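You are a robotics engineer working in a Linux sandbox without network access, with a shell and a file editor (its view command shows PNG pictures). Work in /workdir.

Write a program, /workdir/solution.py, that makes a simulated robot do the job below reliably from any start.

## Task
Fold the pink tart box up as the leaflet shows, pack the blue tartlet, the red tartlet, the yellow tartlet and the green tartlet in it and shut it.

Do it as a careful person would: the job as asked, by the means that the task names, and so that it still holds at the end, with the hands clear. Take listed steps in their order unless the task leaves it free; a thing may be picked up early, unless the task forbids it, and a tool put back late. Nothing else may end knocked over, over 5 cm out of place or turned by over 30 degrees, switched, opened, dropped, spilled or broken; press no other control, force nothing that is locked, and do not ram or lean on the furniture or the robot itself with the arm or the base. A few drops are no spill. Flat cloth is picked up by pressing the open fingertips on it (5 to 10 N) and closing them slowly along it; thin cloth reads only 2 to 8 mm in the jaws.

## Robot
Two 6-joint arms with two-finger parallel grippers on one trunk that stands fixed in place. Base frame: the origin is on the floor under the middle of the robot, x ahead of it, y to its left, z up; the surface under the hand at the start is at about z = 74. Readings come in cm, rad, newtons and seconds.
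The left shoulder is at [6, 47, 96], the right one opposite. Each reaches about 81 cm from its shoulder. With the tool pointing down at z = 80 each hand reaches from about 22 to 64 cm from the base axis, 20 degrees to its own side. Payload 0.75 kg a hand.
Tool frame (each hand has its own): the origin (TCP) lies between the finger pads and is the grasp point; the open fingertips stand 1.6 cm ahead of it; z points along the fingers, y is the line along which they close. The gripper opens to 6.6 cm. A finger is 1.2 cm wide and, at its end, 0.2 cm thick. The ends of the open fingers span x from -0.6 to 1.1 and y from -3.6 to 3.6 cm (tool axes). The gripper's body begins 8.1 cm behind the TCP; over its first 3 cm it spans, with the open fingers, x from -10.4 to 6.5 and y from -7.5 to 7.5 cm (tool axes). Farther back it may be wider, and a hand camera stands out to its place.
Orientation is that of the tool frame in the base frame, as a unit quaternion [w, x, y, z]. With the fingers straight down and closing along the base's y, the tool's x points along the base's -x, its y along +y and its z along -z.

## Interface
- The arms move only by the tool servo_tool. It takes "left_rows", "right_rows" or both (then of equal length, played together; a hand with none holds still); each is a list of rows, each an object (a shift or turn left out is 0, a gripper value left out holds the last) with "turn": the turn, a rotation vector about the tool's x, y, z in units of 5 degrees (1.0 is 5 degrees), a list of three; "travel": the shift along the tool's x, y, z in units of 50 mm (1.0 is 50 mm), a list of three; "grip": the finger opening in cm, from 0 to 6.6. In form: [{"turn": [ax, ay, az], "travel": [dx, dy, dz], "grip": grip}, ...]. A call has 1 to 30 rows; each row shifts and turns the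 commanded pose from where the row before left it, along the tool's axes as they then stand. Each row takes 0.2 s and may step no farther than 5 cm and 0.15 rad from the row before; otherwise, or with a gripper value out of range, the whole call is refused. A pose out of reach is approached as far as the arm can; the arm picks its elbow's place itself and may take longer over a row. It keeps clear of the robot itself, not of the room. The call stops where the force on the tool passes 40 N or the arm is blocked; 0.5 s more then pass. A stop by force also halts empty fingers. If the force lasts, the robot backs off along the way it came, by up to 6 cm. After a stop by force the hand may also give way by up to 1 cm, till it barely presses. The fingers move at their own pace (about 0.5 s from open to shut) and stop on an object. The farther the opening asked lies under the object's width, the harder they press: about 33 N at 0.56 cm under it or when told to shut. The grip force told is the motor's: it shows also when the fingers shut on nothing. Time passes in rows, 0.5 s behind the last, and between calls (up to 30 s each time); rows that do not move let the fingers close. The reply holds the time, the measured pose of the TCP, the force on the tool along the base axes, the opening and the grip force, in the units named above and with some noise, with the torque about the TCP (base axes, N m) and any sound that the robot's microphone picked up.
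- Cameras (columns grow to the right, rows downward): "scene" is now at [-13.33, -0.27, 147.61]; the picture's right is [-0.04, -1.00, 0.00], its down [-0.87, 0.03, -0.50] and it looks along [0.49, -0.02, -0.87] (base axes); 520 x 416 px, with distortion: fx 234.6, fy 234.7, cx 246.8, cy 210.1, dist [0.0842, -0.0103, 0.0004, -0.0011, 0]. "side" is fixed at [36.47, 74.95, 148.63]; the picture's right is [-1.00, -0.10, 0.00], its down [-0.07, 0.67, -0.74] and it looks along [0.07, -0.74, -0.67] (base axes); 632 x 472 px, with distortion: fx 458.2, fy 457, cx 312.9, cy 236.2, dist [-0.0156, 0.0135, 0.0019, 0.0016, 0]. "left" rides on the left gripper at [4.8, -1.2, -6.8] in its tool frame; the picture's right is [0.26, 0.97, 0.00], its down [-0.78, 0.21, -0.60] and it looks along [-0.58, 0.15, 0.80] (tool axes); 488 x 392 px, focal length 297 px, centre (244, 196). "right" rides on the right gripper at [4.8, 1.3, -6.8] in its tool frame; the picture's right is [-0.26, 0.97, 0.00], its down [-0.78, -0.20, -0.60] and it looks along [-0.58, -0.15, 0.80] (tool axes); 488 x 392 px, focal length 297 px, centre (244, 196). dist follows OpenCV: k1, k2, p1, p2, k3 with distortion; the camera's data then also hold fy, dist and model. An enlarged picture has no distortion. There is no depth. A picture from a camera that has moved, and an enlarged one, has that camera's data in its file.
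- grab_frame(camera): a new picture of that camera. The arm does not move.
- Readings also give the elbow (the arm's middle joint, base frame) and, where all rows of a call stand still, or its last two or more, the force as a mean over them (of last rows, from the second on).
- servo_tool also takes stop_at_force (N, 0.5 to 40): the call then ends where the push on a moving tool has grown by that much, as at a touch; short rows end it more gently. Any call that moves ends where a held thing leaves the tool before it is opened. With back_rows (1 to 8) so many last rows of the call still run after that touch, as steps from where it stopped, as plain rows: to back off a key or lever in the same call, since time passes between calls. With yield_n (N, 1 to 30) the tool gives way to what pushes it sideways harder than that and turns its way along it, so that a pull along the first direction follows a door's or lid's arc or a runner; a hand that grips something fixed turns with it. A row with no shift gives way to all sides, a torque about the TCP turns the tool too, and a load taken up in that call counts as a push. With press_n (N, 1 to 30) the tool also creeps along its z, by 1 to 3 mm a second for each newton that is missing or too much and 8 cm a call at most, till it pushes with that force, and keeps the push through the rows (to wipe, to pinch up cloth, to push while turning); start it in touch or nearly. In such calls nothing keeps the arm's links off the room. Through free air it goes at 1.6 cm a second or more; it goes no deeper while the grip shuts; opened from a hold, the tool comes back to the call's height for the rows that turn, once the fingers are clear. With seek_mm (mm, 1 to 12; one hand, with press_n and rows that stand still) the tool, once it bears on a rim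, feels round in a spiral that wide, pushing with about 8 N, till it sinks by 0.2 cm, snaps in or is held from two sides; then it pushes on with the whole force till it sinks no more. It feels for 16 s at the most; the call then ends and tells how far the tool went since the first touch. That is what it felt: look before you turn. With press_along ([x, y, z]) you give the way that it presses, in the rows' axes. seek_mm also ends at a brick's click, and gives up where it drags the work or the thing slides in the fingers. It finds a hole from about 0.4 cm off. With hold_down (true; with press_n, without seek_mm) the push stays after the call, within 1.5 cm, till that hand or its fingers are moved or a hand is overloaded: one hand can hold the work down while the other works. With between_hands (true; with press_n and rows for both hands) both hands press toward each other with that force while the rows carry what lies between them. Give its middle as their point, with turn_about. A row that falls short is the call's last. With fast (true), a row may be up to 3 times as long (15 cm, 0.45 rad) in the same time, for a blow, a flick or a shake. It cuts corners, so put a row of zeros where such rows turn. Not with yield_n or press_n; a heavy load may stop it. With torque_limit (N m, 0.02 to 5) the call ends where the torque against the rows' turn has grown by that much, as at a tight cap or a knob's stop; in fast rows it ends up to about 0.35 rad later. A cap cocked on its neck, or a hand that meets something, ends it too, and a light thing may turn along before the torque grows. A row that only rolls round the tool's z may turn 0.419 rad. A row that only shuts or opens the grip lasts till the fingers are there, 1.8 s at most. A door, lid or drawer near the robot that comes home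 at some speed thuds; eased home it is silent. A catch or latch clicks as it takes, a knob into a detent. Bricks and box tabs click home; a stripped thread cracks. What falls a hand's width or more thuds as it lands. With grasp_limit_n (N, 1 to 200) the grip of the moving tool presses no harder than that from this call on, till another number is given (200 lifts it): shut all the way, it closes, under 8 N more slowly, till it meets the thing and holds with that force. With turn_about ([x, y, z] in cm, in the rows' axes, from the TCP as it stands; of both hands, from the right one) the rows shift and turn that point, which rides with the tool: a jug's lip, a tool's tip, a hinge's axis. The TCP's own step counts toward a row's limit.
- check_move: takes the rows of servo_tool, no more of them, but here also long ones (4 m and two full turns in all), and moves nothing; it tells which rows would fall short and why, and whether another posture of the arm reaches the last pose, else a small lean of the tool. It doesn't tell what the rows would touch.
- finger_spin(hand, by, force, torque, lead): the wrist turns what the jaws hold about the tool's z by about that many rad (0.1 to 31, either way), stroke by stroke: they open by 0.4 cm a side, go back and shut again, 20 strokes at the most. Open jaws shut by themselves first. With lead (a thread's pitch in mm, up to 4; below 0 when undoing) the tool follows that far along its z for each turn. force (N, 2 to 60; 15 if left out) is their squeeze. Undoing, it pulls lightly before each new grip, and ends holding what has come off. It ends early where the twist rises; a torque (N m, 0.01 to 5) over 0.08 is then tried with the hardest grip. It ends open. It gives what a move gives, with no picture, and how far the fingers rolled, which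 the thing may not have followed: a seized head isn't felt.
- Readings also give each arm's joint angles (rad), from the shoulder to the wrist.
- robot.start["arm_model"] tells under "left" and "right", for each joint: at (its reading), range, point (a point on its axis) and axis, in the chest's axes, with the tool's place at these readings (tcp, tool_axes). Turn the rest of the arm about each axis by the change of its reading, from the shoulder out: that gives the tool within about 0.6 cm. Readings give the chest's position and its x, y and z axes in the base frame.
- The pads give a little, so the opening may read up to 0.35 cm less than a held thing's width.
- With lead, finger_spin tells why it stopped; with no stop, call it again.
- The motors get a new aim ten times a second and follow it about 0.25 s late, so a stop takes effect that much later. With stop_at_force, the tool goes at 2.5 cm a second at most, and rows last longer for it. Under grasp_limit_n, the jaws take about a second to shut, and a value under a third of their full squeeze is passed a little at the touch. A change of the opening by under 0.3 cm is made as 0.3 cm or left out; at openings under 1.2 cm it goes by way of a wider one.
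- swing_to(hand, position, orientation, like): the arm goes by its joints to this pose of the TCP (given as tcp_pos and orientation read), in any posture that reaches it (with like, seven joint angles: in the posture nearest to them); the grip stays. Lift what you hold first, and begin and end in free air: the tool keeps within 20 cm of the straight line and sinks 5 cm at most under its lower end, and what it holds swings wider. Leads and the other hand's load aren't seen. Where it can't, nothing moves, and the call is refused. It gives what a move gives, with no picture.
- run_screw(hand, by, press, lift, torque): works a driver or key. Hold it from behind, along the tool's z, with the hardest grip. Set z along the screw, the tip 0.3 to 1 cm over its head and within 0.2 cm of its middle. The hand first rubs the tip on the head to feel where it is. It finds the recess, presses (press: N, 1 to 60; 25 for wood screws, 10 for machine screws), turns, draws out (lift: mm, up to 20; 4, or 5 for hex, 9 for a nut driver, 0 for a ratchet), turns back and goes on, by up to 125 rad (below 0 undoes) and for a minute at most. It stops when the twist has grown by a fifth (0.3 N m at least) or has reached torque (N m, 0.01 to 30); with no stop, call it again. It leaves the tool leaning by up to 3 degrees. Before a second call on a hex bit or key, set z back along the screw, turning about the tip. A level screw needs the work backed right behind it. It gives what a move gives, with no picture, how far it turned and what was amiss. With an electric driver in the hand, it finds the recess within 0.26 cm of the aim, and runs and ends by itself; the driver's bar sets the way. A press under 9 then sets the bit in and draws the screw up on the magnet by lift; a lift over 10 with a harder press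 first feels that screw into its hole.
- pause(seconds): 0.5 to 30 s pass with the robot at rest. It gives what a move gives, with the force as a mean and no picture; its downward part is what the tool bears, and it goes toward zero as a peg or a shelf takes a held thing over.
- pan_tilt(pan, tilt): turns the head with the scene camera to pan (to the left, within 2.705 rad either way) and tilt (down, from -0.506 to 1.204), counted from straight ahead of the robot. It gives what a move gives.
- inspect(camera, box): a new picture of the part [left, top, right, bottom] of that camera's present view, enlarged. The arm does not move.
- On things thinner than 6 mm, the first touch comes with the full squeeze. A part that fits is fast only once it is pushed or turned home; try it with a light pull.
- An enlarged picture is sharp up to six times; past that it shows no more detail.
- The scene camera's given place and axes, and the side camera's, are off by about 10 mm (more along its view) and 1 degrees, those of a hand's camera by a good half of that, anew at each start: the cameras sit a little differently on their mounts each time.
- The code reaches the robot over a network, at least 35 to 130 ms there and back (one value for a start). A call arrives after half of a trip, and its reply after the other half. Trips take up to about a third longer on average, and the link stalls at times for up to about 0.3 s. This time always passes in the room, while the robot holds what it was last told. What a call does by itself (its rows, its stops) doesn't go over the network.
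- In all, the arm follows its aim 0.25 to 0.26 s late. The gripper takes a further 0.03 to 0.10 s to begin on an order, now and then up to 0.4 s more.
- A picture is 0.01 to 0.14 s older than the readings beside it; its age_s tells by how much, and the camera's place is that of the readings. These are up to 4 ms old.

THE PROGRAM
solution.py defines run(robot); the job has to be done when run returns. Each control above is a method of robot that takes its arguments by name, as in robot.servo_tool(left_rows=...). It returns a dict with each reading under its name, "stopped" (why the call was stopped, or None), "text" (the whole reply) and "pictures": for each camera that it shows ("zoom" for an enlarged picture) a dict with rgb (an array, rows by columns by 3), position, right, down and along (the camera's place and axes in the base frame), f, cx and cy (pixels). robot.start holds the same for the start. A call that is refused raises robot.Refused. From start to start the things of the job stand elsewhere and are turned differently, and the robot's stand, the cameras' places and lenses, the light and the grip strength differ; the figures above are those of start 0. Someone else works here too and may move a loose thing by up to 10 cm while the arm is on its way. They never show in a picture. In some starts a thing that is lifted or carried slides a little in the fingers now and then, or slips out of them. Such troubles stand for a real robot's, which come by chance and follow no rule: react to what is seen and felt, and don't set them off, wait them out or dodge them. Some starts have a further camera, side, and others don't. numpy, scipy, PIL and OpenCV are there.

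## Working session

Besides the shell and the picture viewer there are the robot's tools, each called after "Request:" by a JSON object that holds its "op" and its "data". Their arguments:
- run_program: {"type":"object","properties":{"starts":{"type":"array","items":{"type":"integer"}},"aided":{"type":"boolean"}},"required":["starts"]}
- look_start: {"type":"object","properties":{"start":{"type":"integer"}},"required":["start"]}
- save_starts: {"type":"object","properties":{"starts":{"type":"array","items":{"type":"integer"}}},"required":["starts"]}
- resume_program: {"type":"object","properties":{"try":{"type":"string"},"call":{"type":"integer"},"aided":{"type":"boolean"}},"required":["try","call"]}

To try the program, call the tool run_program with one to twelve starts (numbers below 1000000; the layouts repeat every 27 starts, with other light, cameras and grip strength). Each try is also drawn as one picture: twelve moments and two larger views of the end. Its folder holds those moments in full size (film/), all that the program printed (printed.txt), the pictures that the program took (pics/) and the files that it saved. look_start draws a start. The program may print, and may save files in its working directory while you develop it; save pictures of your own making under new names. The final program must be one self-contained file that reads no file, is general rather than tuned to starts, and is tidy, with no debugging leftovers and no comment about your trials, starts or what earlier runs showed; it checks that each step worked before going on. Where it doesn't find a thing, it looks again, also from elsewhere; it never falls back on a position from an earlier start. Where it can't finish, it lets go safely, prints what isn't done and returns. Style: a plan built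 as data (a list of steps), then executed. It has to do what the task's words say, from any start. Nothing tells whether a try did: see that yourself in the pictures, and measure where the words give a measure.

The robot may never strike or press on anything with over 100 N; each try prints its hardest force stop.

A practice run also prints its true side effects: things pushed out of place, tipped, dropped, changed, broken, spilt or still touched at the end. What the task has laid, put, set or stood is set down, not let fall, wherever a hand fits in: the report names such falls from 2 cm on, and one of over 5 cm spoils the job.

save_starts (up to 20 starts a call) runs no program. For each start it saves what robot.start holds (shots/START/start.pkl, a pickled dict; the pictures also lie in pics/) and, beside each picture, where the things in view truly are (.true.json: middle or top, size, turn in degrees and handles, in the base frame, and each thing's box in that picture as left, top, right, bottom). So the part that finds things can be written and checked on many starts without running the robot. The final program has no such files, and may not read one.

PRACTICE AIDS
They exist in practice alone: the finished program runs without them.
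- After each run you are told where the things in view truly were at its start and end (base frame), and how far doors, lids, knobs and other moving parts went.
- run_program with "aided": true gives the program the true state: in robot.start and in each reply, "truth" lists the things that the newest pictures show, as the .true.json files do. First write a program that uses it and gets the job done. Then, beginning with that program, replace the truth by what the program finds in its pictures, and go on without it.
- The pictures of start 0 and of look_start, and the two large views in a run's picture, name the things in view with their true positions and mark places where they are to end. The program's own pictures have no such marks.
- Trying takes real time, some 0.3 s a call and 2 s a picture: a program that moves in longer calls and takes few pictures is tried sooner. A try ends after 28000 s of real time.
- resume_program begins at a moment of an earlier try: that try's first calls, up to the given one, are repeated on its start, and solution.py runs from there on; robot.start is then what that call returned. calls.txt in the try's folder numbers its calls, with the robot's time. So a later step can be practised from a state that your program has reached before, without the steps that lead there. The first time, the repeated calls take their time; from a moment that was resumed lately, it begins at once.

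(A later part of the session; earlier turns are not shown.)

```bash
cd /workdir && cat fin/head.py fin/kin.py fin/box.py fin/rig.py
```

```text
"""Folds the pink tart box up, packs four tartlets in it and shuts it. Lengths are in cm, forces in N."""
from collections import namedtuple
from functools import partial
from itertools import product

import cv2
import numpy as np
from numpy.lib.stride_tricks import sliding_window_view
from scipy.ndimage import gaussian_filter1d, map_coordinates
from scipy.optimize import least_squares
from scipy.spatial import cKDTree
from scipy.spatial.transform import Rotation

SIDE = {"left": 1.0, "right": -1.0}
X, Y, UP = np.eye(3)
TABLE = 74.0


def unit(v):
    v = np.asarray(v, float)
    return v / np.linalg.norm(v)


def rot(v):
    return cv2.Rodrigues(np.asarray(v, float))[0]


def rotvec(R):
    return Rotation.from_matrix(R).as_rotvec()


def frame(R=np.eye(3), p=(0, 0, 0)):
    T = np.eye(4)
    T[:3, :3], T[:3, 3] = R, p
    return T


def inv(T):
    return frame(T[:3, :3].T, -T[:3, :3].T @ T[:3, 3])


def apply(T, pts):
    return np.asarray(pts, float) @ T[:3, :3].T + T[:3, 3]


def wrap(a):
    return (a + np.pi) % (2 * np.pi) - np.pi


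def rx(a):
    c, s = np.cos(a), np.sin(a)
    return np.array([[1, 0, 0], [0, c, -s], [0, s, c]])


def ry(a):
    c, s = np.cos(a), np.sin(a)
    return np.array([[c, 0, s], [0, 1, 0], [-s, 0, c]])


def rz(a):
    c, s = np.cos(a), np.sin(a)
    return np.array([[c, -s, 0], [s, c, 0], [0, 0, 1]])


class Kinematics:
    """Closed-form model of one arm: yaw, shoulder, elbow, forearm roll, wrist pitch, wrist roll."""
    UPPER, BEND, FORE, HAND = 30.594, 0.1974, 30.0, 19.98
    LOW = np.array([-3.054, -1.815, 0.035, -3.054, -1.832, -3.054])
    HIGH = np.array([3.054, 1.221, 3.106, 3.054, 2.199, 3.054])

    def __init__(self, hand):
        self.s = -SIDE[hand]
        self.shoulder = np.array([6.0, 47.0 * SIDE[hand], 96.0])

    def chain(self, q):
        """Elbow, wrist and the tool's frame."""
        A = rz(self.s * q[0])
        elbow = self.shoulder + A @ ry(q[1] + self.BEND) @ [0, 0, self.UPPER]
        F = A @ ry(q[1] + q[2])
        wrist = elbow + F[:, 2] * self.FORE
        R = F @ rz(self.s * q[3]) @ ry(q[4]) @ rz(self.s * q[5])
        return elbow, wrist, frame(R, wrist + R[:, 2] * self.HAND)

    def fk(self, q):
        return self.chain(q)[2]

    def ik(self, T, near=None):
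        """Joint angles for a tool frame, or None where the wrist is out of reach."""
        w = T[:3, 3] - T[:3, 2] * self.HAND - self.shoulder
        yaw, r, d = np.arctan2(w[1], w[0]), np.hypot(w[0], w[1]), np.linalg.norm(w)
        c = (d * d - self.UPPER ** 2 - self.FORE ** 2) / (2 * self.UPPER * self.FORE)
        if abs(c) > 1:
            return None
        fold = np.arccos(c)
        lean = np.arctan2(r, w[2]) - np.arctan2(self.FORE * np.sin(fold), self.UPPER + self.FORE * c)
        q1, q2 = lean - self.BEND, fold + self.BEND
        W = (rz(yaw) @ ry(q1 + q2)).T @ T[:3, :3]
        a, b, g = np.arctan2(W[1, 2], W[0, 2]), np.arccos(np.clip(W[2, 2], -1, 1)), np.arctan2(W[2, 1], -W[2, 0])
        options = [np.array([self.s * yaw, q1, q2, self.s * a, b, self.s * g]),
                   np.array([self.s * yaw, q1, q2, self.s * wrap(a + np.pi), -b, self.s * wrap(g + np.pi)])]
        if near is None:
            return options[0]
        return min(options, key=lambda o: np.abs(o - near).sum() + 9 * np.any((o < self.LOW - 0.08) | (o > self.HIGH + 0.08)))

    def jacobian(self, q):
        T = self.fk(q)
        J = np.zeros((6, 6))
        for j in range(6):
            U = self.fk(q + 1e-5 * np.eye(6)[j])
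            D = U[:3, :3] @ T[:3, :3].T
            J[:, j] = np.r_[U[:3, 3] - T[:3, 3], D[2, 1], D[0, 2], D[1, 0]] / 1e-5
        return J


def read_pose(reply, hand):
    w, x, y, z = reply[hand + "_orientation"]
    return frame(Rotation.from_quat([x, y, z, w]).as_matrix(), reply[hand + "_tcp_pos"])


def read_joints(reply, hand):
    return np.delete(np.array(reply[hand + "_joint angles"], float), 2)
CARD = 0.28
MID = CARD / 2
WING = [(7.7, 14.5), (8.7, 14.65), (9.9, 15.5), (11.3, 17.3), (12.55, 19.7), (12.55, 26.55), (7.7, 28.45)]
EAR = [(8.35, 7.82), (13.7, 7.82), (13.7, 11.7), (12.7, 13.7), (8.35, 13.7)]
HALF = ([(0, -19.87), (2.8, -19.87), (2.9, -20.19), (6.0, -20.19), (6.15, -19.87), (7.7, -19.87), (7.7, -13.86), (8.16, -13.86),
         (8.35, -13.7), (12.7, -13.7), (13.7, -11.7), (13.7, -7.82), (13.87, -7.82), (13.87, 7.82), (13.7, 7.82), (13.7, 11.7),
         (12.7, 13.7), (8.35, 13.7), (8.16, 13.86), (7.7, 13.86)] + WING + [(7.7, 29.16), (7.2, 29.16), (6.1, 33.95), (0, 33.95)])
OUTLINE = np.array(HALF + [(-x, y) for x, y in HALF[-2:0:-1]])
WAYS = {"far": 1, "near": -1}
ENDS = {"front": -1, "back": 1}


def along_outline(polygon, step=0.5):
    """Points along an anticlockwise polygon, and the outward normals there."""
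    points, normals = [], []
    for a, b in zip(polygon, np.roll(polygon, -1, 0)):
        length = np.linalg.norm(b - a)
        if length >= 0.8:
            n = int(length / step)
            points += list(a + ((np.arange(n) + 0.5) / n)[:, None] * (b - a))
            normals += [np.array([b[1] - a[1], a[0] - b[0]]) / length] * n
    return tuple(np.c_[v, np.zeros(len(v))] for v in (points, normals))


def band(half, y0, y1):
    return [(-half, y0), (half, y0), (half, y1), (-half, y1)]


class Panel:
    """A piece of the flat blank, hinged to its parent on a line through root, from which it extends along out."""

    def __init__(self, parent, root, out, corners):
        corners = np.array(corners, float)
        if cv2.contourArea(corners.astype("f4"), True) < 0:
            corners = corners[::-1]
        self.parent, self.root, self.out = parent, np.array([*root, MID]), out
        self.corners = np.c_[corners, np.full(len(corners), MID)]
        self.width = ((self.corners - self.root) @ out).max()
        self.rim, self.rim_out = along_outline(corners, 0.6)
        normals = np.cross(np.roll(self.corners, -1, 0) - self.corners, UP)
        self.normals = np.r_[[UP, -UP], normals].astype("f4")
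        self.levels = np.r_[CARD, 0, (normals * self.corners).sum(1)].astype("f4")


PANELS = {"base": Panel(None, (0, 0), Y, band(8.16, -8.16, 8.16)),
          "front wall": Panel("base", (0, -8.16), -Y, band(8.16, -13.86, -8.16)),
          "wall top": Panel("front wall", (0, -13.86), -Y, band(7.7, -14.53, -13.86)),
          "inner wall": Panel("wall top", (0, -14.53), -Y, band(7.7, -19.87, -14.53)),
          "back wall": Panel("base", (0, 8.16), Y, band(8.16, 8.16, 13.86)),
          "lid": Panel("back wall", (0, 13.86), Y, band(7.7, 13.86, 29.16)),
          "flap": Panel("lid", (0, 29.16), Y, [(-7.2, 29.16), (7.2, 29.16), (6.1, 33.95), (-6.1, 33.95)]),
          **{f"{way} side": Panel("base", (s * 8.16, 0), s * X, np.array(band(2.855, -7.82, 7.82)) + (s * 11.015, 0)) for way, s in WAYS.items()},
          **{f"{way} {end} ear": Panel(f"{way} side", (0, e * 7.82), e * Y, np.array(EAR) * (s, e)) for way, s in WAYS.items() for end, e in ENDS.items()},
          **{f"{way} wing": Panel("lid", (s * 7.7, 0), s * X, np.array(WING) * (s, 1)) for way, s in WAYS.items()}}
HINGES = list(PANELS)[1:]


def printed_faces(name):
    """Which faces of a panel are pink: the two large ones and the folds, but not the cut edges."""
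    panel = PANELS[name]
    middles = (panel.corners + np.roll(panel.corners, -1, 0)) / 2
    hinged = [other for other in map(PANELS.get, HINGES) if other is panel or other.parent == name]
    return np.r_[True, True, np.any([np.abs((middles - other.root) @ other.out) < 0.01 for other in hinged], 0)]


PRINTED = {name: printed_faces(name) for name in PANELS}


class Box:
    """The box's place and its hinges' angles in degrees. Its y runs to the lid and its x away from the robot."""

    def __init__(self, x, y, yaw, angle=None):
        self.place = np.array([x, y, yaw], float)
        self.angle = dict(angle or dict.fromkeys(HINGES, 0.0))
        self.frame = frame(rz(yaw) @ np.diag([np.sign(np.cos(yaw)), 1, 1]), [x, y, TABLE])

    def bent(self, angles):
        return Box(*self.place, {**self.angle, **angles})

    def frames(self):
        frames = {"base": self.frame}
        for name in HINGES:
            panel = PANELS[name]
            R = rot(np.array([panel.out[1], -panel.out[0], 0]) * np.radians(self.angle[name]))
            frames[name] = frames[panel.parent] @ frame(R, panel.root - R @ panel.root)
        return frames

    def cast(self, eye, rays):
        """For each ray the number of the panel that it meets first (-1 for none), and whether on a printed face."""
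        depth, hit, face = np.full(len(rays), np.inf), np.full(len(rays), -1), np.zeros(len(rays), bool)
        for i, (name, T) in enumerate(self.frames().items()):
            panel = PANELS[name]
            slope = (panel.normals @ T[:3, :3].T @ rays.T).astype("f4") + 1e-9
            t = (panel.levels - panel.normals @ apply(inv(T), eye)).astype("f4")[:, None] / slope
            enter = np.where(slope < 0, t, -np.inf)
            first = enter.max(0)
            nearer = (first < np.where(slope > 0, t, np.inf).min(0)) & (first < depth)
            depth[nearer], hit[nearer], face[nearer] = first[nearer], i, PRINTED[name][enter[:, nearer].argmax(0)]
        return hit, face
TIP = 1.6
OPEN = 6.6


class Failed(Exception):
    """A step that cannot be carried out."""


def delta(x):
    return frame(rot(x[3:]), x[:3])


def blend(A, B, t):
    return frame(A[:3, :3] @ rot(rotvec(A[:3, :3].T @ B[:3, :3]) * t), A[:3, 3] + (B[:3, 3] - A[:3, 3]) * t)


def shifted(T, v):
    return frame(T[:3, :3], T[:3, 3] + v)


class Goal:
    """Where a hand is to be: a pose or joint angles, the finger opening, the force it exerts, and the tool's point that counts."""

    def __init__(self, at=None, grip=None, push=(0, 0, 0), tip=(0, 0, TIP)):
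        self.at, self.grip, self.push, self.tip = at, grip, np.array(push, float), np.array(tip, float)


class Arm:
    """One arm: its aim, the slack of its joints, and the errors of its readings."""
    SLACK = np.array([0.003, 0.019, 0.010, 0.004, 0.006, 0.003])
    SAG = np.array([0, -0.007, 0.001, 0, -0.003, 0])
    STIFF = np.array([43.0, 200.0, 210.0, 78.0, 37.0, 10.0])

    def __init__(self, hand, reply):
        self.hand, self.kin = hand, Kinematics(hand)
        self.offset = np.zeros(6)
        self.camera, self.mount = inv(read_pose(reply, hand)) @ camera_frame(reply["pictures"][hand]), np.eye(4)
        self.learnt = np.zeros((2, 6))
        self.grip = reply[hand + "_gripper_width"]
        self.read(reply)
        self.restart()

    def read(self, reply):
        joints = read_joints(reply, self.hand)
        fine = self.kin.ik(read_pose(reply, self.hand), joints)
        self.q = fine if fine is not None and np.abs(fine - joints).max() < 0.01 else joints
        self.force = np.array(reply[self.hand + "_wrist_force"], float)
        self.width = reply[self.hand + "_gripper_width"]

    def restart(self):
        self.aim, self.way, self.push = self.q.copy(), np.zeros(6), np.zeros(3)
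        self.command = self.kin.fk(self.q)

    def point(self):
        return self.aim, self.grip, self.push

    def pose(self):
        return self.kin.fk(self.q + self.offset)

    def goal(self):
        return self.kin.fk(self.aim + self.offset)

    def solve(self, T):
        """Joint angles that put the tool truly at T with the wrist bent downward, or None."""
        q = self.kin.ik(T)
        if q is None:
            return None
        q = q - self.offset
        return q if np.all(q > self.kin.LOW + [.05, .05, .3, .05, 1.93, .05]) and np.all(q < self.kin.HIGH - 0.05) else None

    def learn(self):
        """Corrects the slack of the joints that have come to rest in free air."""
        miss = self.aim - self.q
        for side, way in enumerate((-1, 1)):
            self.learnt[side] = np.clip(self.learnt[side] + np.where(self.way * way > 0.9, miss, 0), -0.018, 0.018)
        self.way = np.where(np.abs(miss) > 0.001, np.sign(miss), self.way)

    def lead(self, q, grip, push):
        """The joint command for an aim: led by the slack the way that each joint moves, and by its give under the push."""
        self.way = np.clip(self.way + 12 * (q - self.aim) / self.SLACK, -1, 1)
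        self.aim, self.grip, self.push = q, grip, push
        slack = self.way * self.SLACK + (self.learnt[0] * (1 - self.way) + self.learnt[1] * (1 + self.way)) / 2
        return self.kin.fk(q + self.SAG + slack + self.kin.jacobian(q)[:3].T @ push / 100 / self.STIFF)

    def parts(self, command):
        step = inv(self.command) @ command
        return int(max(np.linalg.norm(step[:3, 3]) / 4.8, np.linalg.norm(rotvec(step[:3, :3])) / 0.145)) + 1

    def rows(self, command, parts):
        rows, begin = [], self.command
        for i in range(1, parts + 1):
            pose = blend(begin, command, i / parts)
            step, self.command = inv(self.command) @ pose, pose
            rows.append({"travel": (step[:3, 3] / 5).tolist(), "turn": (np.degrees(rotvec(step[:3, :3])) / 5).tolist(),
                         "grip": float(np.clip(self.grip, 0, OPEN))})
        return rows


class Rig:
    """Both arms, moved in true poses of the base frame, and the cameras."""

    def __init__(self, robot):
        self.robot, self.heard = robot, ""
        self.arm = {hand: Arm(hand, robot.start) for hand in SIDE}
        self.scene, self.scene_mount = robot.start["pictures"]["scene"], np.eye(4)

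    def take(self, reply):
        self.heard += " ".join(line for line in reply["text"].split("\n") if line.startswith("heard"))
        for arm in self.arm.values():
            arm.read(reply)
        return reply

    def wait(self, seconds):
        self.take(self.robot.pause(seconds=seconds))

    def eye(self, picture):
        """The true frame of the camera that took a picture."""
        if "hand" not in picture:
            return picture["told"] @ self.scene_mount
        arm = self.arm[picture["hand"]]
        return arm.kin.fk(picture["q"] + arm.offset) @ arm.camera @ arm.mount

    def hand_picture(self, hand):
        arm = self.arm[hand]
        picture = dict(self.robot.grab_frame(camera=hand)["pictures"][hand], hand=hand)
        q = arm.kin.ik(camera_frame(picture) @ inv(arm.camera), arm.q)
        picture["q"] = q if q is not None and np.abs(q - arm.q).max() < 0.02 else arm.q
        return dict(picture, frame=self.eye(picture))

    def scene_picture(self, points):
        """An enlarged picture from the head that takes in some points."""
        uv = project(self.scene, inv(camera_frame(self.scene)), points)[0]
        size = np.array(self.scene["rgb"].shape[1::-1])
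        half = np.minimum((np.ptp(uv, axis=0) * 1.06 / size).max(), 1) * size / 2
        middle = np.clip((uv.min(0) + uv.max(0)) / 2, half, size - half)
        picture = dict(self.robot.inspect(camera="scene", box=np.r_[middle - half, middle + half].astype(int).tolist())["pictures"]["zoom"])
        picture["told"] = camera_frame(picture)
        return dict(picture, frame=self.eye(picture))

    def play(self, paths, **options):
        """Runs one list of (joints, grip, push) for each hand, all of one length."""
        rows = {hand: [] for hand in paths}
        for points in zip(*paths.values()):
            commands = {hand: self.arm[hand].lead(*point) for hand, point in zip(paths, points)}
            parts = max(self.arm[hand].parts(command) for hand, command in commands.items())
            for hand, command in commands.items():
                rows[hand] += self.arm[hand].rows(command, parts)
        for i in range(0, max(map(len, rows.values())), 30):
            try:
                reply = self.take(self.robot.servo_tool(**{hand + "_rows": rows[hand][i:i + 30] for hand in rows}, **options))
                trouble = reply["stopped"] or "out of reach" in reply["text"] and "out of reach"
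            except self.robot.Refused as refusal:
                trouble = str(refusal)
            if trouble:
                for arm in self.arm.values():
                    arm.restart()
                raise Failed(f"a move was stopped: {trouble}")

    def run(self, stages, speed=2.0, joints=False, rows=1, **options):
        """Goes through stages {hand: goal}, on straight lines or by the joints, each in so many rows at least."""
        hands = [hand for hand in SIDE if any(hand in stage for stage in stages)]
        paths = {hand: [self.arm[hand].point()] for hand in hands}
        for stage in stages:
            n = rows
            while True:
                legs = {hand: self.leg(hand, paths[hand][-1], stage.get(hand), n, joints) for hand in hands}
                need = max(self.strain(hand, [paths[hand][-1]] + legs[hand], speed) for hand in hands)
                if need <= 1.001:
                    break
                n = max(n + 1, int(n * need))
                if n > 150:
                    raise Failed("a move passes a singular posture")
            for hand in hands:
                paths[hand] += legs[hand]
        self.play({hand: path[1:] for hand, path in paths.items()}, **options)

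    def leg(self, hand, begin, goal, n, joints):
        arm, (q, grip, push) = self.arm[hand], begin
        if goal is None:
            return [begin] * n
        target, end_grip = q if goal.at is None else goal.at, grip if goal.grip is None else goal.grip
        start, points = arm.kin.fk(q + arm.offset), []
        end = target if target.ndim == 1 else arm.solve(target) if joints else None
        for i in range(1, n + 1):
            q = begin[0] + (end - begin[0]) * i / n if end is not None else arm.solve(blend(start, target, i / n))
            if q is None:
                raise Failed(f"the {hand} arm does not reach {np.round(target[:3, 3])}")
            points.append((q, grip + (end_grip - grip) * i / n, push + (goal.push - push) * i / n))
        return points

    def strain(self, hand, path, speed):
        """The longest step of a path, as a share of what a row may do."""
        poses = [self.arm[hand].kin.fk(q) for q, _, _ in path]
        steps = [inv(a) @ b for a, b in zip(poses, poses[1:])]
        return max(max(np.linalg.norm(s[:3, 3]) for s in steps) / speed, max(np.linalg.norm(rotvec(s[:3, :3])) for s in steps) / 0.1,
                   np.abs(np.diff([q for q, _, _ in path], axis=0)).max() / 0.2)

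    def settle(self, *hands, within=0.12):
        """Works off what is left between aim and reading, for hands in free air."""
        for _ in range(3):
            off = [h for h in hands if np.linalg.norm(self.arm[h].pose()[:3, 3] - self.arm[h].goal()[:3, 3]) > within]
            if not off:
                return
            for hand in off:
                self.arm[hand].learn()
            self.play({h: [self.arm[h].point()] for h in off})
```

```bash
cd /workdir && cat fin/bench.py fin/plan.py dev/trace.py
```

```text
HALF_TIP = 0.45
STAND = (17.5, 86.0)
WORK_X, WORK_YAW = 39.8, 1.5
TABLE_VIEW = [(x, y, TABLE) for x in (22, 80) for y in (-62, 62)]
BOX_VIEW = [(x, y, 0) for x in (-15, 15) for y in (-21, 35)] + [(0, 8, 24)]

Hold = namedtuple("Hold", "role stances point")
Spot = namedtuple("Spot", "y skew room span least")


def stance(toward_x=0.0, toward_y=0.0, roll=0.0):
    """A tool that points down, rolled (0: closing along y), its wrist then leant toward y and toward x; in degrees."""
    a, b, c = np.radians([toward_x, toward_y, roll])
    return ry(a) @ rx(-b) @ rz(c) @ ry(np.pi)


def outreach(arm, point, lean, roll=0.0, swerve=0.0):
    """A tool that leans from straight down the way the arm reaches out to a point; in degrees."""
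    way = point - arm.kin.shoulder
    return rz(np.arctan2(way[1], way[0]) + np.radians(swerve)) @ ry(np.radians(180 - lean)) @ rz(np.radians(roll))


def arc(out, angle):
    """The direction of a panel that lay along out and is raised by angle (degrees)."""
    return out * np.cos(np.radians(angle)) + UP * np.sin(np.radians(angle))


def through(at, *keys, n=4):
    """The goals that at gives on the way from one tuple of its arguments to the next."""
    return [at(*v) for a, b in zip(keys, keys[1:]) for v in np.linspace(a, b, n + 1)[1:]]


def raised(goal, height):
    return Goal(shifted(goal.at, UP * height), goal.grip, tip=goal.tip)


def hand_balls(arm, q, grip):
    """Middles and radii of balls that enclose a hand and its forearm."""
    elbow, wrist, T = arm.kin.chain(q + arm.offset)
    balls = ([(0, y, -8.4, 2.2) for y in (-6, -3, 0, 3, 6)] + [(x, 0, -12.6, 3.1) for x in (-10.5, -7, -3.5)]
             + [(5, -1.2 * SIDE[arm.hand], -8, 1.9), (0, 0, -12, 4), (0, 0, -17, 4.2)]
             + [(0, s * (grip / 2 + y), z, r) for s in (-1, 1) for y, z, r in ((1.6, -5, 2.2), (0.8, -1.8, 1.4))])
    balls = np.array(balls, float)
    fore = wrist + np.linspace(0, 1, 7)[:, None] * (elbow - wrist)
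    return np.r_[apply(T, balls[:, :3]), fore], np.r_[balls[:, 3], np.full(7, 4.2)]


class Bench:
    """What is known of the table, and moves given in the box's frame. The hands are named by the box's end that they work at."""

    def __init__(self, robot):
        self.rig = Rig(robot)
        self.arm, self.calibration = self.rig.arm, Calibration(self.rig)
        self.box, self.leaflet, self.tartlets = Box(WORK_X, 0, 0), None, {}
        self.holding, self.overbent, self.locked = None, {}, False

    @property
    def B(self):
        return self.box.frame

    @property
    def sense(self):
        """1 where the lid lies to the left, else -1."""
        return np.sign(np.cos(self.box.place[2]))

    @property
    def front(self):
        return "right" if self.sense > 0 else "left"

    @property
    def back(self):
        return "left" if self.sense > 0 else "right"

    def look(self, *unsure):
        """Finds the box anew. Each of unsure is a tuple of hinges that may stand at any angle."""
        picture = self.rig.scene_picture(apply(self.B, BOX_VIEW))
        box, votes = fit_box(picture, self.box, {})
        if votes[0].sum() < 3 * votes[1].sum():
            found = search_box(self.rig.scene_picture(TABLE_VIEW), self.box, self.box.place[2] + np.radians(np.arange(-40, 41, 4)))
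            if np.linalg.norm(found.place[:2] - box.place[:2]) > 3:
                picture = self.rig.scene_picture(apply(found.frame, BOX_VIEW))
            box = max(fit_box(picture, box, {}), fit_box(picture, found, {}), key=lambda fit: merit(fit[1]))[0]
        for names in unsure:
            box = scan_hinges(picture, box, names)
        box, votes = fit_box(picture, box, {name: 3 for name in HINGES if box.angle[name]}, 0.5, (6, 3))
        if merit(votes) < 20:
            raise Failed("the box cannot be made out")
        self.box = box
        return picture

    def expect(self, angles):
        self.box = self.box.bent(angles)

    def goal(self, R, point, grip=0.0, finger=None, push=(0, 0, 0), corner=-UP):
        """The tool turned as R with a fingertip's corner at point; finger and corner are the ways in which they lie."""
        y = 0.0 if finger is None else np.sign(R[:, 1] @ finger) * grip / 2
        tip, mirror = np.array([HALF_TIP * np.clip(R[:, 0] @ corner * 5, -1, 1), y, TIP]), np.diag([1, self.sense, 1])
        return Goal(self.B @ frame(R @ mirror, point - R @ tip), grip, self.B[:3, :3] @ push, mirror @ tip)

    def off_leaflet(self, points):
        """How far points keep off the propped-up leaflet and the space behind it."""
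        if self.leaflet is None:
            return np.full(len(points), 99.0)
        x, y, z = apply(inv(self.leaflet), points).T
        return np.max([0.5 * z - 0.87 * x, np.abs(y) - 20.5, z - 30], 0)

    def leeway(self, hand, goals):
        """How well a path keeps off joint limits, the table, the leaflet, the robot's stand and the other hand; 1 or more is good."""
        arm, other = self.arm[hand], self.arm["left" if hand == "right" else "right"]
        there, size = hand_balls(other, other.aim, other.grip)
        worst, joints, walls = [], [arm.solve(goal.at) for goal in goals], 4 * (self.box.angle["near side"] > 45)
        if any(q is None for q in joints) or np.ptp(joints, axis=0).max() > 4.5:
            return np.full(8, -9.0)
        for goal, q in zip(goals, joints):
            here, radii = hand_balls(arm, q, goal.grip)
            inside = np.abs(apply(inv(self.B), here[:11])[:, :2]).max(1) < 8.2 + radii[:11] / 2
            worst.append([(q[4] - 0.1) / 0.25, (q[2] - 0.4) / 0.45, (3.0 - abs(q[3])) / 0.2, (3.0 - abs(q[5])) / 0.15,
                          (np.linalg.norm(here[:, None] - there, axis=2) - radii[:, None] - size).min() / 1.5,
                          (here[:11, 2] - walls * inside - radii[:11] - TABLE).min() / 2.5,
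                          (np.maximum(here[:, 0] - STAND[0], here[:, 2] - STAND[1]) - radii).min() / 0.5,
                          (self.off_leaflet(here) - radii).min() + 0.5])
        return np.min(worst, 0)

    def choose(self, hand, path, options, enough=1.0):
        """The first of some options whose path has enough leeway, else the one with the most."""
        scores = [min(self.leeway(hand, path(option)).min(), enough) for option in options]
        if max(scores) < -0.3:
            raise Failed(f"the {hand} hand has no room")
        return options[int(np.argmax(scores))]

    def run(self, hand, goals, speed=2.0, **options):
        self.rig.run([{hand: goal} for goal in goals], speed, **options)

    def rise(self, *hands, height=14.0):
        poses = {hand: self.arm[hand].goal() for hand in hands}
        stage = {hand: Goal(shifted(T, UP * (TABLE + height - T[2, 3]))) for hand, T in poses.items() if T[2, 3] < TABLE + height - 0.5}
        if stage:
            self.rig.run([stage], 3.0)

    def travel(self, hand, goal):
        """Goes by the joints to a goal in free air, by way of a point nearer its own side where the other hand is in the way."""
        arm = self.arm[hand]
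        inner = min(arm.goal(), goal.at, key=lambda T: T[1, 3] * SIDE[hand])

        def room(goals):
            ends = [arm.aim] + [arm.solve(goal.at) for goal in goals]
            if any(q is None for q in ends):
                return -9
            way = np.concatenate([np.linspace(a, b, 14) for a, b in zip(ends, ends[1:])])
            return min(self.leeway(hand, [Goal(arm.kin.fk(q + arm.offset), OPEN) for q in way])[4:].min(), 2.0)
        vias = [[Goal(shifted(inner, (dx, dy * SIDE[hand], dz)), goal.grip)] for dx, dy, dz in ((0, 7, 0), (0, 12, 3), (-5, 10, 3), (5, 10, 3))]
        self.run(hand, max([[goal]] + [via + [goal] for via in vias], key=room), 3.5, joints=True)

    def park(self, *hands):
        """Takes hands up and aside, out of the head camera's view of the table."""
        if self.holding and getattr(self, self.holding.role) in hands:
            self.holding = None
        ends = {hand: frame(stance(-10, 10 * SIDE[hand], -45 * SIDE[hand]), [32, 42 * SIDE[hand], TABLE + 24]) for hand in hands}
        away = [hand for hand in hands if np.abs(ends[hand] - self.arm[hand].goal()).max() > 2]
        self.rise(*away, height=24.0 if self.box.angle["back wall"] > 25 else 14.0)
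        for hand in sorted(away, key=lambda hand: -self.arm[hand].goal()[1, 3] * SIDE[hand]):
            self.travel(hand, Goal(ends[hand]))

    def let_go(self):
        """Frees whatever the hands pinch or press, and parks them."""
        self.rig.run([{hand: Goal(grip=min(arm.width + 1.5, OPEN)) for hand, arm in self.arm.items()}], rows=5, grasp_limit_n=200)
        self.park(*SIDE)

    def hover(self, hand, goal, gap=1.0, height=12.0, settle=True):
        """Comes down from above to rest a gap over a goal."""
        self.travel(hand, raised(goal, max(TABLE + height - goal.at[2, 3], gap)))
        self.run(hand, [raised(goal, gap)])
        if settle:
            self.rig.settle(hand)

    def plant(self, hand, goal, force):
        self.run(hand, [goal, Goal(push=-UP * force)], rows=3)

    def bear(self, hand, reading):
        """Presses harder till the hand's force reading has come up to a value."""
        arm = self.arm[hand]
        for _ in range(4):
            missing = reading - np.linalg.norm(arm.force)
            if missing > 1.2:
                self.run(hand, [Goal(push=arm.push - UP * min(missing / 1.7, 5))] * 4)

    def insist(self, hand, goal, normal):
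        """Changes the push along a normal until the fingertip rests at its goal."""
        arm, n = self.arm[hand], self.B[:3, :3] @ normal
        for _ in range(4):
            self.rig.wait(1.5)
            miss = (apply(goal.at, goal.tip) - apply(arm.pose(), goal.tip)) @ n
            give = ((arm.kin.jacobian(arm.q)[:3].T @ n) ** 2 / arm.STIFF).sum() / 100
            if abs(miss) > 0.08:
                self.run(hand, [Goal(push=arm.push + n * np.clip(miss / give, -3, 3))], rows=2)

    def wanted(self, spot):
        """The box as it should lie at a spot: square to the robot, and nearer to it where the leaflet leaves too little room."""
        for x in np.arange(WORK_X, spot.least, -0.25):
            box = Box(x, (spot.y - spot.skew * (WORK_X - x)) * self.sense, np.radians(90 - (90 - WORK_YAW) * self.sense), self.box.angle)
            if self.off_leaflet(apply(box.frame, [(spot.room, y, 0) for y in np.linspace(*spot.span, 15)])).min() > 0:
                break
        return box

    def astray(self, spot):
        """How far the box lies from a spot, and by how many degrees it is turned."""
        miss = self.wanted(spot).place - self.box.place
        return np.hypot(miss[0], miss[1] / 1.5), abs(np.degrees(wrap(miss[2])))

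    def way_to(self, spot, n=8):
        """The box on its way from where it lies to a spot."""
        miss = self.wanted(spot).place - self.box.place
        return [Box(*(self.box.place + np.r_[miss[:2], wrap(miss[2])] * t), self.box.angle) for t in np.linspace(0, 1, n + 1)]

    def drag(self, spot):
        """Drags the box to a spot and squares it, one fingertip on its base and one on its lid."""
        def places(point):
            return np.array([apply(box.frame, [*point, CARD]) for box in self.way_to(spot)])

        def stretch(hand, point):
            return np.abs(np.linalg.norm((places(point) - self.arm[hand].kin.shoulder)[:, :2], axis=1) - 44).max()

        def track(hand, option):
            point, lean, roll = option
            turns = [outreach(self.arm[hand], p, lean, roll) for p in places(point)]
            return [Goal(frame(R, p - R @ [0, 0, TIP] + UP * HALF_TIP * abs(R[2, 0])), 0.0) for R, p in zip(turns, places(point))]
        self.park(*SIDE)
        self.look()
        flat, options = self.box.angle["far side"] < 20, {}
        points = {self.front: product((0, 6, -6), [-5.5]) if flat else [(0, 1)], self.back: product((0, 6, -6) if flat else [0], (22, 17))}
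        for hand in points:
            ways = product(sorted(points[hand], key=partial(stretch, hand)), (10, 20, 0, 30, -10), (0, 90, -90))
            options[hand] = self.choose(hand, partial(track, hand), list(ways))
            self.hover(hand, track(hand, options[hand])[0])
        before = self.box.place
        self.look()
        if np.abs(self.box.place - before).max() > 1.5:
            raise Failed("the box has been moved")
        self.rig.run([{hand: track(hand, option)[0] for hand, option in options.items()}], rows=3)
        for force in (3.5, 4.5, 5.5, 6.5):
            stages, way = [], self.way_to(spot)
            for hand, option in options.items():
                goals, rest = track(hand, option), [Goal(push=-UP * force)] * 3
                slip = (self.arm[hand].pose()[:3, 3] - goals[0].at[:3, 3]) * (1, 1, 0)
                pull = goals[-1].at[:3, 3] - goals[0].at[:3, 3]
                push = force * (0.5 * pull / max(np.linalg.norm(pull), 1.0) - UP)
                stages.append(rest + [Goal(shifted(goal.at, slip), 0.0, push) for goal in goals] + rest)
            self.rig.run([dict(zip(options, stage)) for stage in zip(*stages)], 0.6)
            self.box = way[-1]
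            self.look()
            if np.all(np.less(self.astray(spot), (0.7, 1.5))):
                break
        self.park(*SIDE)

    def slide(self, hand, spot):
        """Slides the box to a spot by the hand that holds it down."""
        arm, way = self.arm[hand], np.r_[self.wanted(spot).place[:2] - self.box.place[:2], 0]
        light = Goal(push=-UP * 7)
        self.run(hand, [light, Goal(shifted(arm.goal(), way), push=unit(way) * 3 - UP * 7), light, Goal(push=arm.push)], 0.5, rows=3)
        self.box = Box(*(self.box.place + way), self.box.angle)
        self.look()

    def hold(self, hold, spot, tolerance):
        """Sees to it that the box lies at a spot, with a hand holding it down."""
        hand = getattr(self, hold.role)

        def at(how):
            return self.goal(stance(*how), [*hold.point, CARD])

        def on_point():
            return np.linalg.norm(apply(inv(self.B) @ self.arm[hand].pose(), [0, 0, TIP])[:2] - hold.point) < 1.6
        self.look()
        if np.any(np.greater(self.astray(spot), (10, tolerance))):
            self.drag(spot)
        if self.holding != hold or not on_point():
            self.park(*SIDE)
            self.look()
            goal = at(self.choose(hand, lambda how: [at(how)], hold.stances))
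            self.hover(hand, goal)
            self.look()
            if not on_point():
                raise Failed("the box has been moved")
            self.plant(hand, goal, 14)
            self.holding = hold
            self.look()
        if self.astray(spot)[0] > 0.8:
            self.slide(hand, spot)
def find_box(bench):
    """Finds the flat blank and the leaflet."""
    bench.park(*SIDE)
    overview = bench.rig.scene_picture(TABLE_VIEW)
    bench.box = search_box(overview, bench.box, np.radians(np.arange(0, 360, 4)))
    bench.look()


def calibrate(bench):
    """Shows the flat blank to both hands' cameras from several sides, and works out the arms' and cameras' errors."""
    bench.park(*SIDE)
    rig, calibration, picture = bench.rig, bench.calibration, bench.look()
    begun, middle, seen = len(calibration.views), apply(bench.B, [0, 7, 0]), dict.fromkeys(SIDE, 0)
    calibration.add_place(bench.box)
    calibration.add_view(picture, bench.box, (6, 3))
    bench.leaflet = find_leaflet(rig.scene_picture(TABLE_VIEW))

    def view(hand, swerve, lean, roll, distance, back):
        s, arm = SIDE[hand], bench.arm[hand]
        R = outreach(arm, middle, lean, roll * s, swerve * s)
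        x, y, z = middle - unit(R @ [-0.4, 0, 0.9]) * distance - back * unit((middle - arm.kin.shoulder) * [1, 1, 0])
        return Goal(frame(R, [np.clip(x, 22, 48), middle[1] + s * max(s * (y - middle[1]), 13), max(z, TABLE + 11)]), OPEN)
    for pose in ((0, 0, 0, 20), (-11, 29, 52, 17), (11, 17, -40, 17), (0, 9, 86, 15), (0, 9, -74, 15)):
        options = {hand: [view(hand, *pose, back) for back in range(0, 20, 2)] for hand in SIDE}
        stage = {hand: next((goal for goal in goals if bench.leeway(hand, [goal]).min() > 0.5), None) for hand, goals in options.items()}
        stage = {hand: goal for hand, goal in stage.items() if goal}
        if stage:
            rig.run([stage], 3.0, joints=True)
            for hand in stage:
                seen[hand] += calibration.add_view(rig.hand_picture(hand), bench.box, (40, 25, 12, 6, 3))
            bench.box = calibration.adjust()
    bench.park(*SIDE)
    before = bench.box.place
    bench.look()
    if min(seen.values()) < 3 or np.abs((bench.box.place - before) * (1, 1, 20)).max() > 0.4:
        del calibration.views[begun:]
        raise Failed("the cameras do not agree on where the blank lies")
    bench.leaflet = find_leaflet(rig.scene_picture(TABLE_VIEW))


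def stands(bench, ranges, also=()):
    """Whether hinges are seen to stand within their ranges of degrees; the hinges in also may have turned with them."""
    bench.look(tuple(ranges), *[(name,) for name in also])
    return all(low <= bench.box.angle[name] <= high for name, (low, high) in ranges.items())


def lies_at(bench, spot):
    bench.look()
    return np.all(np.less(bench.astray(spot), (2, 4)))


def is_clear(bench):
    find_tartlets(bench)
    return not in_the_way(bench)


def is_locked(bench):
    bench.look(*[] if bench.locked else [("front wall", "inner wall"), ("wall top",)])
    return bench.locked


FAR = Spot(-4.0, 0.8, 16.5, (-14, 14), 33.0)
NEAR = Spot(-4.0, 0, 11.5, (-14, 14), 38.4)
FAR_WING = Spot(-2.0, 0, 15.5, (17, 28), 33.0)
NEAR_WING = Spot(-2.0, 0, 11.5, (-14, 14), 38.4)
SPOTS = {"far": FAR, "near": NEAR}
WING_SPOTS = {"far": FAR_WING, "near": NEAR_WING}

ON_BASE = {"front": Hold("back", [(0, 36, -90)], (0, 5.5)), "back": Hold("front", [(0, -20, -90)], (0, -1.5))}
IN_TRAY = Hold("back", [(0, 22, 90)], (0, 2))
ON_LID = Hold("front", [(-30, -20, 45), (-30, -25, 45), (-35, -20, 45), (-20, -25, 45), (-25, -32, 45)], (-2.5, 15.5))

Step = namedtuple("Step", "name action check hold spot", defaults=(None, None, None))
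PLAN = [
    Step("find the blank", find_box),
    Step("calibrate the arms", calibrate),
    Step("set tartlets out of the way", clear_table, is_clear),
    Step("lay the blank square", partial(Bench.drag, spot=FAR), partial(lies_at, spot=FAR)),
    Step("calibrate the arms at the work place", calibrate),
    *[Step(f"fold up the {way} side",
           partial(crease, name=f"{way} side", role="front", stances=leaning(-1), places=(-3.5, -5, -2), rest=90.5, force=4.0),
           partial(stands, ranges={f"{way} side": (82, 104)}, also=[f"{way} {end} ear" for end in ENDS]), ON_BASE["front"], SPOTS[way]) for way in WAYS],
    *[Step(f"turn in the {way} {end} ear", partial(tuck, way=way, end=end, rest=89),
           partial(stands, ranges={f"{way} {end} ear": (80, 105)}), ON_BASE[end], SPOTS[way]) for end in ENDS for way in WAYS],
    Step("fold up the front wall", raise_front, partial(stands, ranges={"front wall": (35, 95), "inner wall": (-20, 120)}), IN_TRAY, NEAR),
    Step("roll the inner wall over and lock its tabs", lock_front, is_locked, IN_TRAY, NEAR),
    *[Step(f"fold in the {way} wing",
           partial(crease, name=f"{way} wing", role="back", stances=leaning(1), places=(23.5, 25, 22), rest=95.5, force=3.0),
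           partial(stands, ranges={f"{way} wing": (88, 112)}), ON_LID, WING_SPOTS[way]) for way in WAYS],
    Step("fold in the flap",
         partial(crease, name="flap", role="back", stances=[(x, 0, roll) for roll in (0, 180) for x in (0, 10, 20)], places=(3, 0), rest=55.5, force=2.0),
         partial(stands, ranges={"flap": (42, 75)}), ON_LID, NEAR_WING),
    *[Step(f"pack the {colour} tartlet", partial(pack, colour=colour), partial(is_packed, colour=colour)) for colour in GLAZE],
    Step("raise the back wall and shut the lid", shut_lid, partial(stands, ranges={"back wall": (82, 98), "lid": (85, 100)})),
]
ATTEMPTS = 4


def carry_out(bench, step):
    """Tries a step till its check is passed. Gives None then, and else what went wrong last."""
    trouble = None
    for _ in range(ATTEMPTS):
        try:
            if trouble and step.check:
                if step.check(bench):
                    return None
            if step.hold:
                bench.hold(step.hold, step.spot, 2.5 if trouble else 5.0)
            step.action(bench)
            if step.check is None or step.check(bench):
                return None
            trouble = "it did not come out as it should"
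        except Failed as failure:
            trouble = str(failure)
            bench.let_go()
    return trouble


def run(robot):
    bench = Bench(robot)
    for i, step in enumerate(PLAN):
        trouble = carry_out(bench, step)
        if trouble:
            bench.let_go()
            print(f"Could not {step.name}: {trouble}. Not done: " + "; ".join(later.name for later in PLAN[i:]) + ".")
            return
    print("The box is folded, packed and shut.")
import pickle,os,sys,glob,time,traceback
np.set_printoptions(precision=2,suppress=True,linewidth=250)
LOCAL='LOCAL' in os.environ
def log(*a):
    for n in('log.txt','trace.txt'):
        with open(n,'a') as f: print(*a,file=f)
def trace(*a):
    with open('trace.txt','a') as f: print(*a,file=f)
def short(n): return ''.join(w[0] for w in n.split()) if n not in('lid','flap') else n
KNOWN=('stops so far','time_s','left_','right_','chest','head pan','left joints allow','right joints allow')
class Spy:
    def __init__(s,robot): s._r=robot; s.start=robot.start; s.Refused=robot.Refused; s.n=0; s.th={}; s.t=0; s.fresh={}
    def __getattr__(s,name):
        def f(**kw):
            s.n+=1
            try: r=getattr(s._r,name)(**kw)
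            except s.Refused as e: log('   #%d REFUSED'%s.n,str(e)[:200]); raise
            odd=[l for l in r.get('text','').split('\n') if l and not l.startswith(KNOWN)]
            if odd and name not in('inspect','grab_frame'): log('   #%d'%s.n,name,str(odd)[:260])
            s.fresh={t['name'].replace('pink tart box ','').replace('pink tart ',''):t for t in r.get('truth',[])}; s.th.update(s.fresh); s.t=r.get('time_s',s.t)
            return r
        return f
def true_angles(b,th):
    far,near=('right','left') if b.box is None or b.sense>0 else('left','right')
    return {k.replace(far,'far').replace(near,'near').replace('lid wing','wing').replace('lid flap','flap'):t['now'] for k,t in th.items() if 'now' in t}
def true_place(th): t=th['box']; return np.r_[t['centre'][:2],np.radians(t['yaw'])]
def changes(b):
    s=b.rig.robot; now={short(k):round(v) for k,v in true_angles(b,s.fresh).items()}; x=s.fresh.get('box')
    if x: now['box']='%.1f,%.1f,%.0f'%(*x['centre'][:2],x['yaw'])+(' t%d'%x['tilt'] if x['tilt'] else '')
    for k,t in s.fresh.items():
        if k.endswith('tartlet') and 'centre' in t: now[k[:3]]='%.1f,%.1f,%.1f'%tuple(t['centre'])+(' t%d'%t['tilt'] if t.get('tilt',0)>3 else '')
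    old=s.__dict__.setdefault('old',{}); out=' '.join('%s=%s'%kv for kv in now.items() if kv[1]!=old.get(kv[0],0)); old.update(now); return out
def callers(): return '<'.join('%s:%d'%(f.name,f.lineno) for f in traceback.extract_stack()[::-1] if f.name not in('run','play','w_play','w_wait','callers','note','w_look','wait','w_init'))[:34]
BENCH=[]
def note(hands):
    b=BENCH[0]; s=''
    for h in hands if b.box else ():
        a=b.arm[h]; I=inv(b.B); p=apply(I@a.pose(),[0,0,TIP]); e=p-apply(I@a.goal(),[0,0,TIP])
        s+=' %s %.1f,%.1f,%.1f e%.1f,%.1f,%.1f g%.2f P%.0f F%.0f'%(h[0].upper(),*p,*e,a.width,np.linalg.norm(a.push),np.linalg.norm(a.force))
    trace('#%d'%b.rig.robot.n,callers(),s,'|',changes(b),'| '+b.rig.robot._r.contacts() if LOCAL else '')
_play,_wait,_look,_choose,_adjust,_plan,_sight,_find=Rig.play,Rig.wait,Bench.look,Bench.choose,Calibration.adjust,plan_carry,sight_tartlet,find_tartlets
def w_play(rig,paths,**o):
    try: _play(rig,paths,**o)
    finally: note(paths)
def w_wait(rig,s): _wait(rig,s); note(())
def w_look(b,*unsure):
    s=b.rig.robot
    if LOCAL: s.pause(seconds=.1); b.box=Box(*true_place(s.th),{k:v*(abs(v)>2) for k,v in true_angles(b,s.th).items()}); return
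    t=time.process_time(); p=_look(b,*unsure); v=fit_box(p,b.box,{},.02,(3,))[1].sum(1); tr=true_angles(b,s.fresh); d=''
    if 'box' in s.fresh: e=b.box.place-true_place(s.fresh); d='err %.2f,%.2f,%.1f'%(*e[:2],np.degrees(wrap(e[2])))
    wrong=' '.join('%s=%.0f(%.0f)'%(short(k),b.box.angle[k],a) for k,a in tr.items() if abs(a-b.box.angle[k])>4)
    trace('#%d look %.1f,%.1f,%.1f v%d/%d %s %s %s %.1fs'%(s.n,*b.box.place[:2],np.degrees(b.box.place[2]),*v,d,' '.join('%s=%.0f'%(short(k),b.box.angle[k]) for g in unsure for k in g),wrong and 'WRONG '+wrong,time.process_time()-t))
    return p
def w_choose(b,hand,path,options,*a):
    try: how=_choose(b,hand,path,options,*a)
    except Failed: log('   no room',[b.leeway(hand,path(o)).round(1) for o in options[:3]]); raise
    l=b.leeway(hand,path(how)); (log if l.min()<.2 else trace)('   choose',how,l.round(1)); return how
def w_adjust(c):
    box=_adjust(c); e=c.errors(c.x)[:-len(c.x)]*2; trace('   adjust',len(c.views),'rms %.2f'%np.sqrt((e**2).mean()),np.degrees(c.rig.arm['left'].offset),np.degrees(c.rig.arm['right'].offset),c.x[24:30]); return box
def w_plan(b,colour,targets):
    t=time.process_time(); p=_plan(b,colour,targets); log('   plan',colour,b.tartlets[colour][:2],p and '%.2f %s %d %d %d %s'%(*p[:5],p.target[:2]),'%.0fs'%(time.process_time()-t)); return p
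def true_tartlet(b,c): return np.r_[b.rig.robot.th[c+' tartlet']['centre'][:2],TABLE]
def w_sight(b,hand,colour,near):
    if LOCAL: return np.r_[true_tartlet(b,colour)[:2],near[2]]
    f=_sight(b,hand,colour,near); trace('   sight',f,'moved',(f-near)[:2]); return f
def w_find(b):
    if LOCAL: b.park(*SIDE); b.look(); b.tartlets={c:true_tartlet(b,c) for c in GLAZE}; return
    p=_find(b); trace('   tartlets',{c[0]:(v[:2]-(true_tartlet(b,c)[:2] if c+' tartlet' in b.rig.robot.th else 0)) for c,v in b.tartlets.items()}); return p
Rig.play,Rig.wait,Bench.look,Bench.choose,Calibration.adjust,plan_carry,sight_tartlet,find_tartlets=w_play,w_wait,w_look,w_choose,w_adjust,w_plan,w_sight,w_find
_init=Failed.__init__
def w_init(e,*a): _init(e,*a); log('   FAILED',*a,'@',callers())
Failed.__init__=w_init
if LOCAL:
    def bare_spots(p): return [np.array([x,y,TABLE]) for x in range(35,60,2) for y in range(-47,48,2)]
    def local_start(b):
        p=dict(b.rig.scene); p['frame']=camera_frame(p); tints(p); b.leaflet=find_leaflet(p); b.park(*SIDE); b.look()
    PLAN[0]=Step('start',local_start); PLAN[1]=PLAN[4]=Step('skip',lambda b:None)
class Pk(pickle.Pickler):
    def persistent_id(s,o):
        if isinstance(o,Spy): return 'robot'
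        if isinstance(o,type) and o.__name__ in globals() and globals()[o.__name__] is o and o.__module__ not in('builtins','functools','itertools') and not o.__module__.startswith(('numpy','scipy')): return o.__name__
def unpickle(spy,path): return type('U',(pickle.Unpickler,),dict(persistent_load=lambda s,i:spy if i=='robot' else globals()[i]))(open(path,'rb')).load()
def key(r): return np.r_[r['time_s']/100,r['left_joint angles'],r['right_joint angles'],r['left_wrist_force'],r['right_wrist_force']]
FIRST,LAST=int(os.environ.get('FROM',0)),int(os.environ.get('TO',STOP))
def run(robot):
    spy=Spy(robot); first=0
    if LOCAL and FIRST: first,spy.n,spy.start,b,x=unpickle(spy,'s%02d.pkl'%FIRST); robot.load(x)
    elif robot.start['time_s']>.5:
        k=key(robot.start); d,path=min((np.abs(np.load(p)-k)[:15].max(),p) for p in glob.glob('/workdir/runs/*/s[0-9]*.npy'))
        first,spy.n,spy.start,b,_=unpickle(spy,path.replace('.npy','.pkl')); log('resumed',path,d)
    else: b=Bench(spy)
    b.__dict__.update({k:v for k,v in Bench(spy).__dict__.items() if k not in b.__dict__}); BENCH[:]=[b]
    for i,step in list(enumerate(PLAN))[first:LAST+1]:
        r=spy.pause(seconds=.5); np.save('s%02d.npy'%i,key(r)); Pk(open('s%02d.pkl'%i,'wb')).dump((i,spy.n,spy.start,b,robot.dump() if LOCAL else None)); n=spy.n; tries=[]
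        def action(b,step=step):
            if tries: log('   again',' '.join('%s=%.0f'%(short(k),v) for k,v in b.box.angle.items() if v) if b.box else '')
            tries.append(1); step.action(b)
        try: trouble=carry_out(b,step._replace(action=action))
        except Exception: log(traceback.format_exc()[-700:]); return
        names=[k for k in HINGES if k in step.name or 'lock' in step.name and 'wall' in k or 'shut' in step.name and k in('lid','flap','far wing','near wing')]; tr=true_angles(b,spy.th)
        log('%d #%d t%.0f %s'%(i,n,spy.t,step.name[-18:]),'x%d'%len(tries) if len(tries)>1 else '',*['%s=%.0f(%.0f)'%(short(k),b.box.angle[k],tr.get(k,-99)) for k in names],'%.1f,%.1f,%.0f'%(*b.box.place[:2],np.degrees(b.box.place[2])) if b.box else '',trouble or '')
        if LOCAL: robot.shot(step.name,half=30,at=(0,5,3))
        if trouble: b.let_go(); return
```

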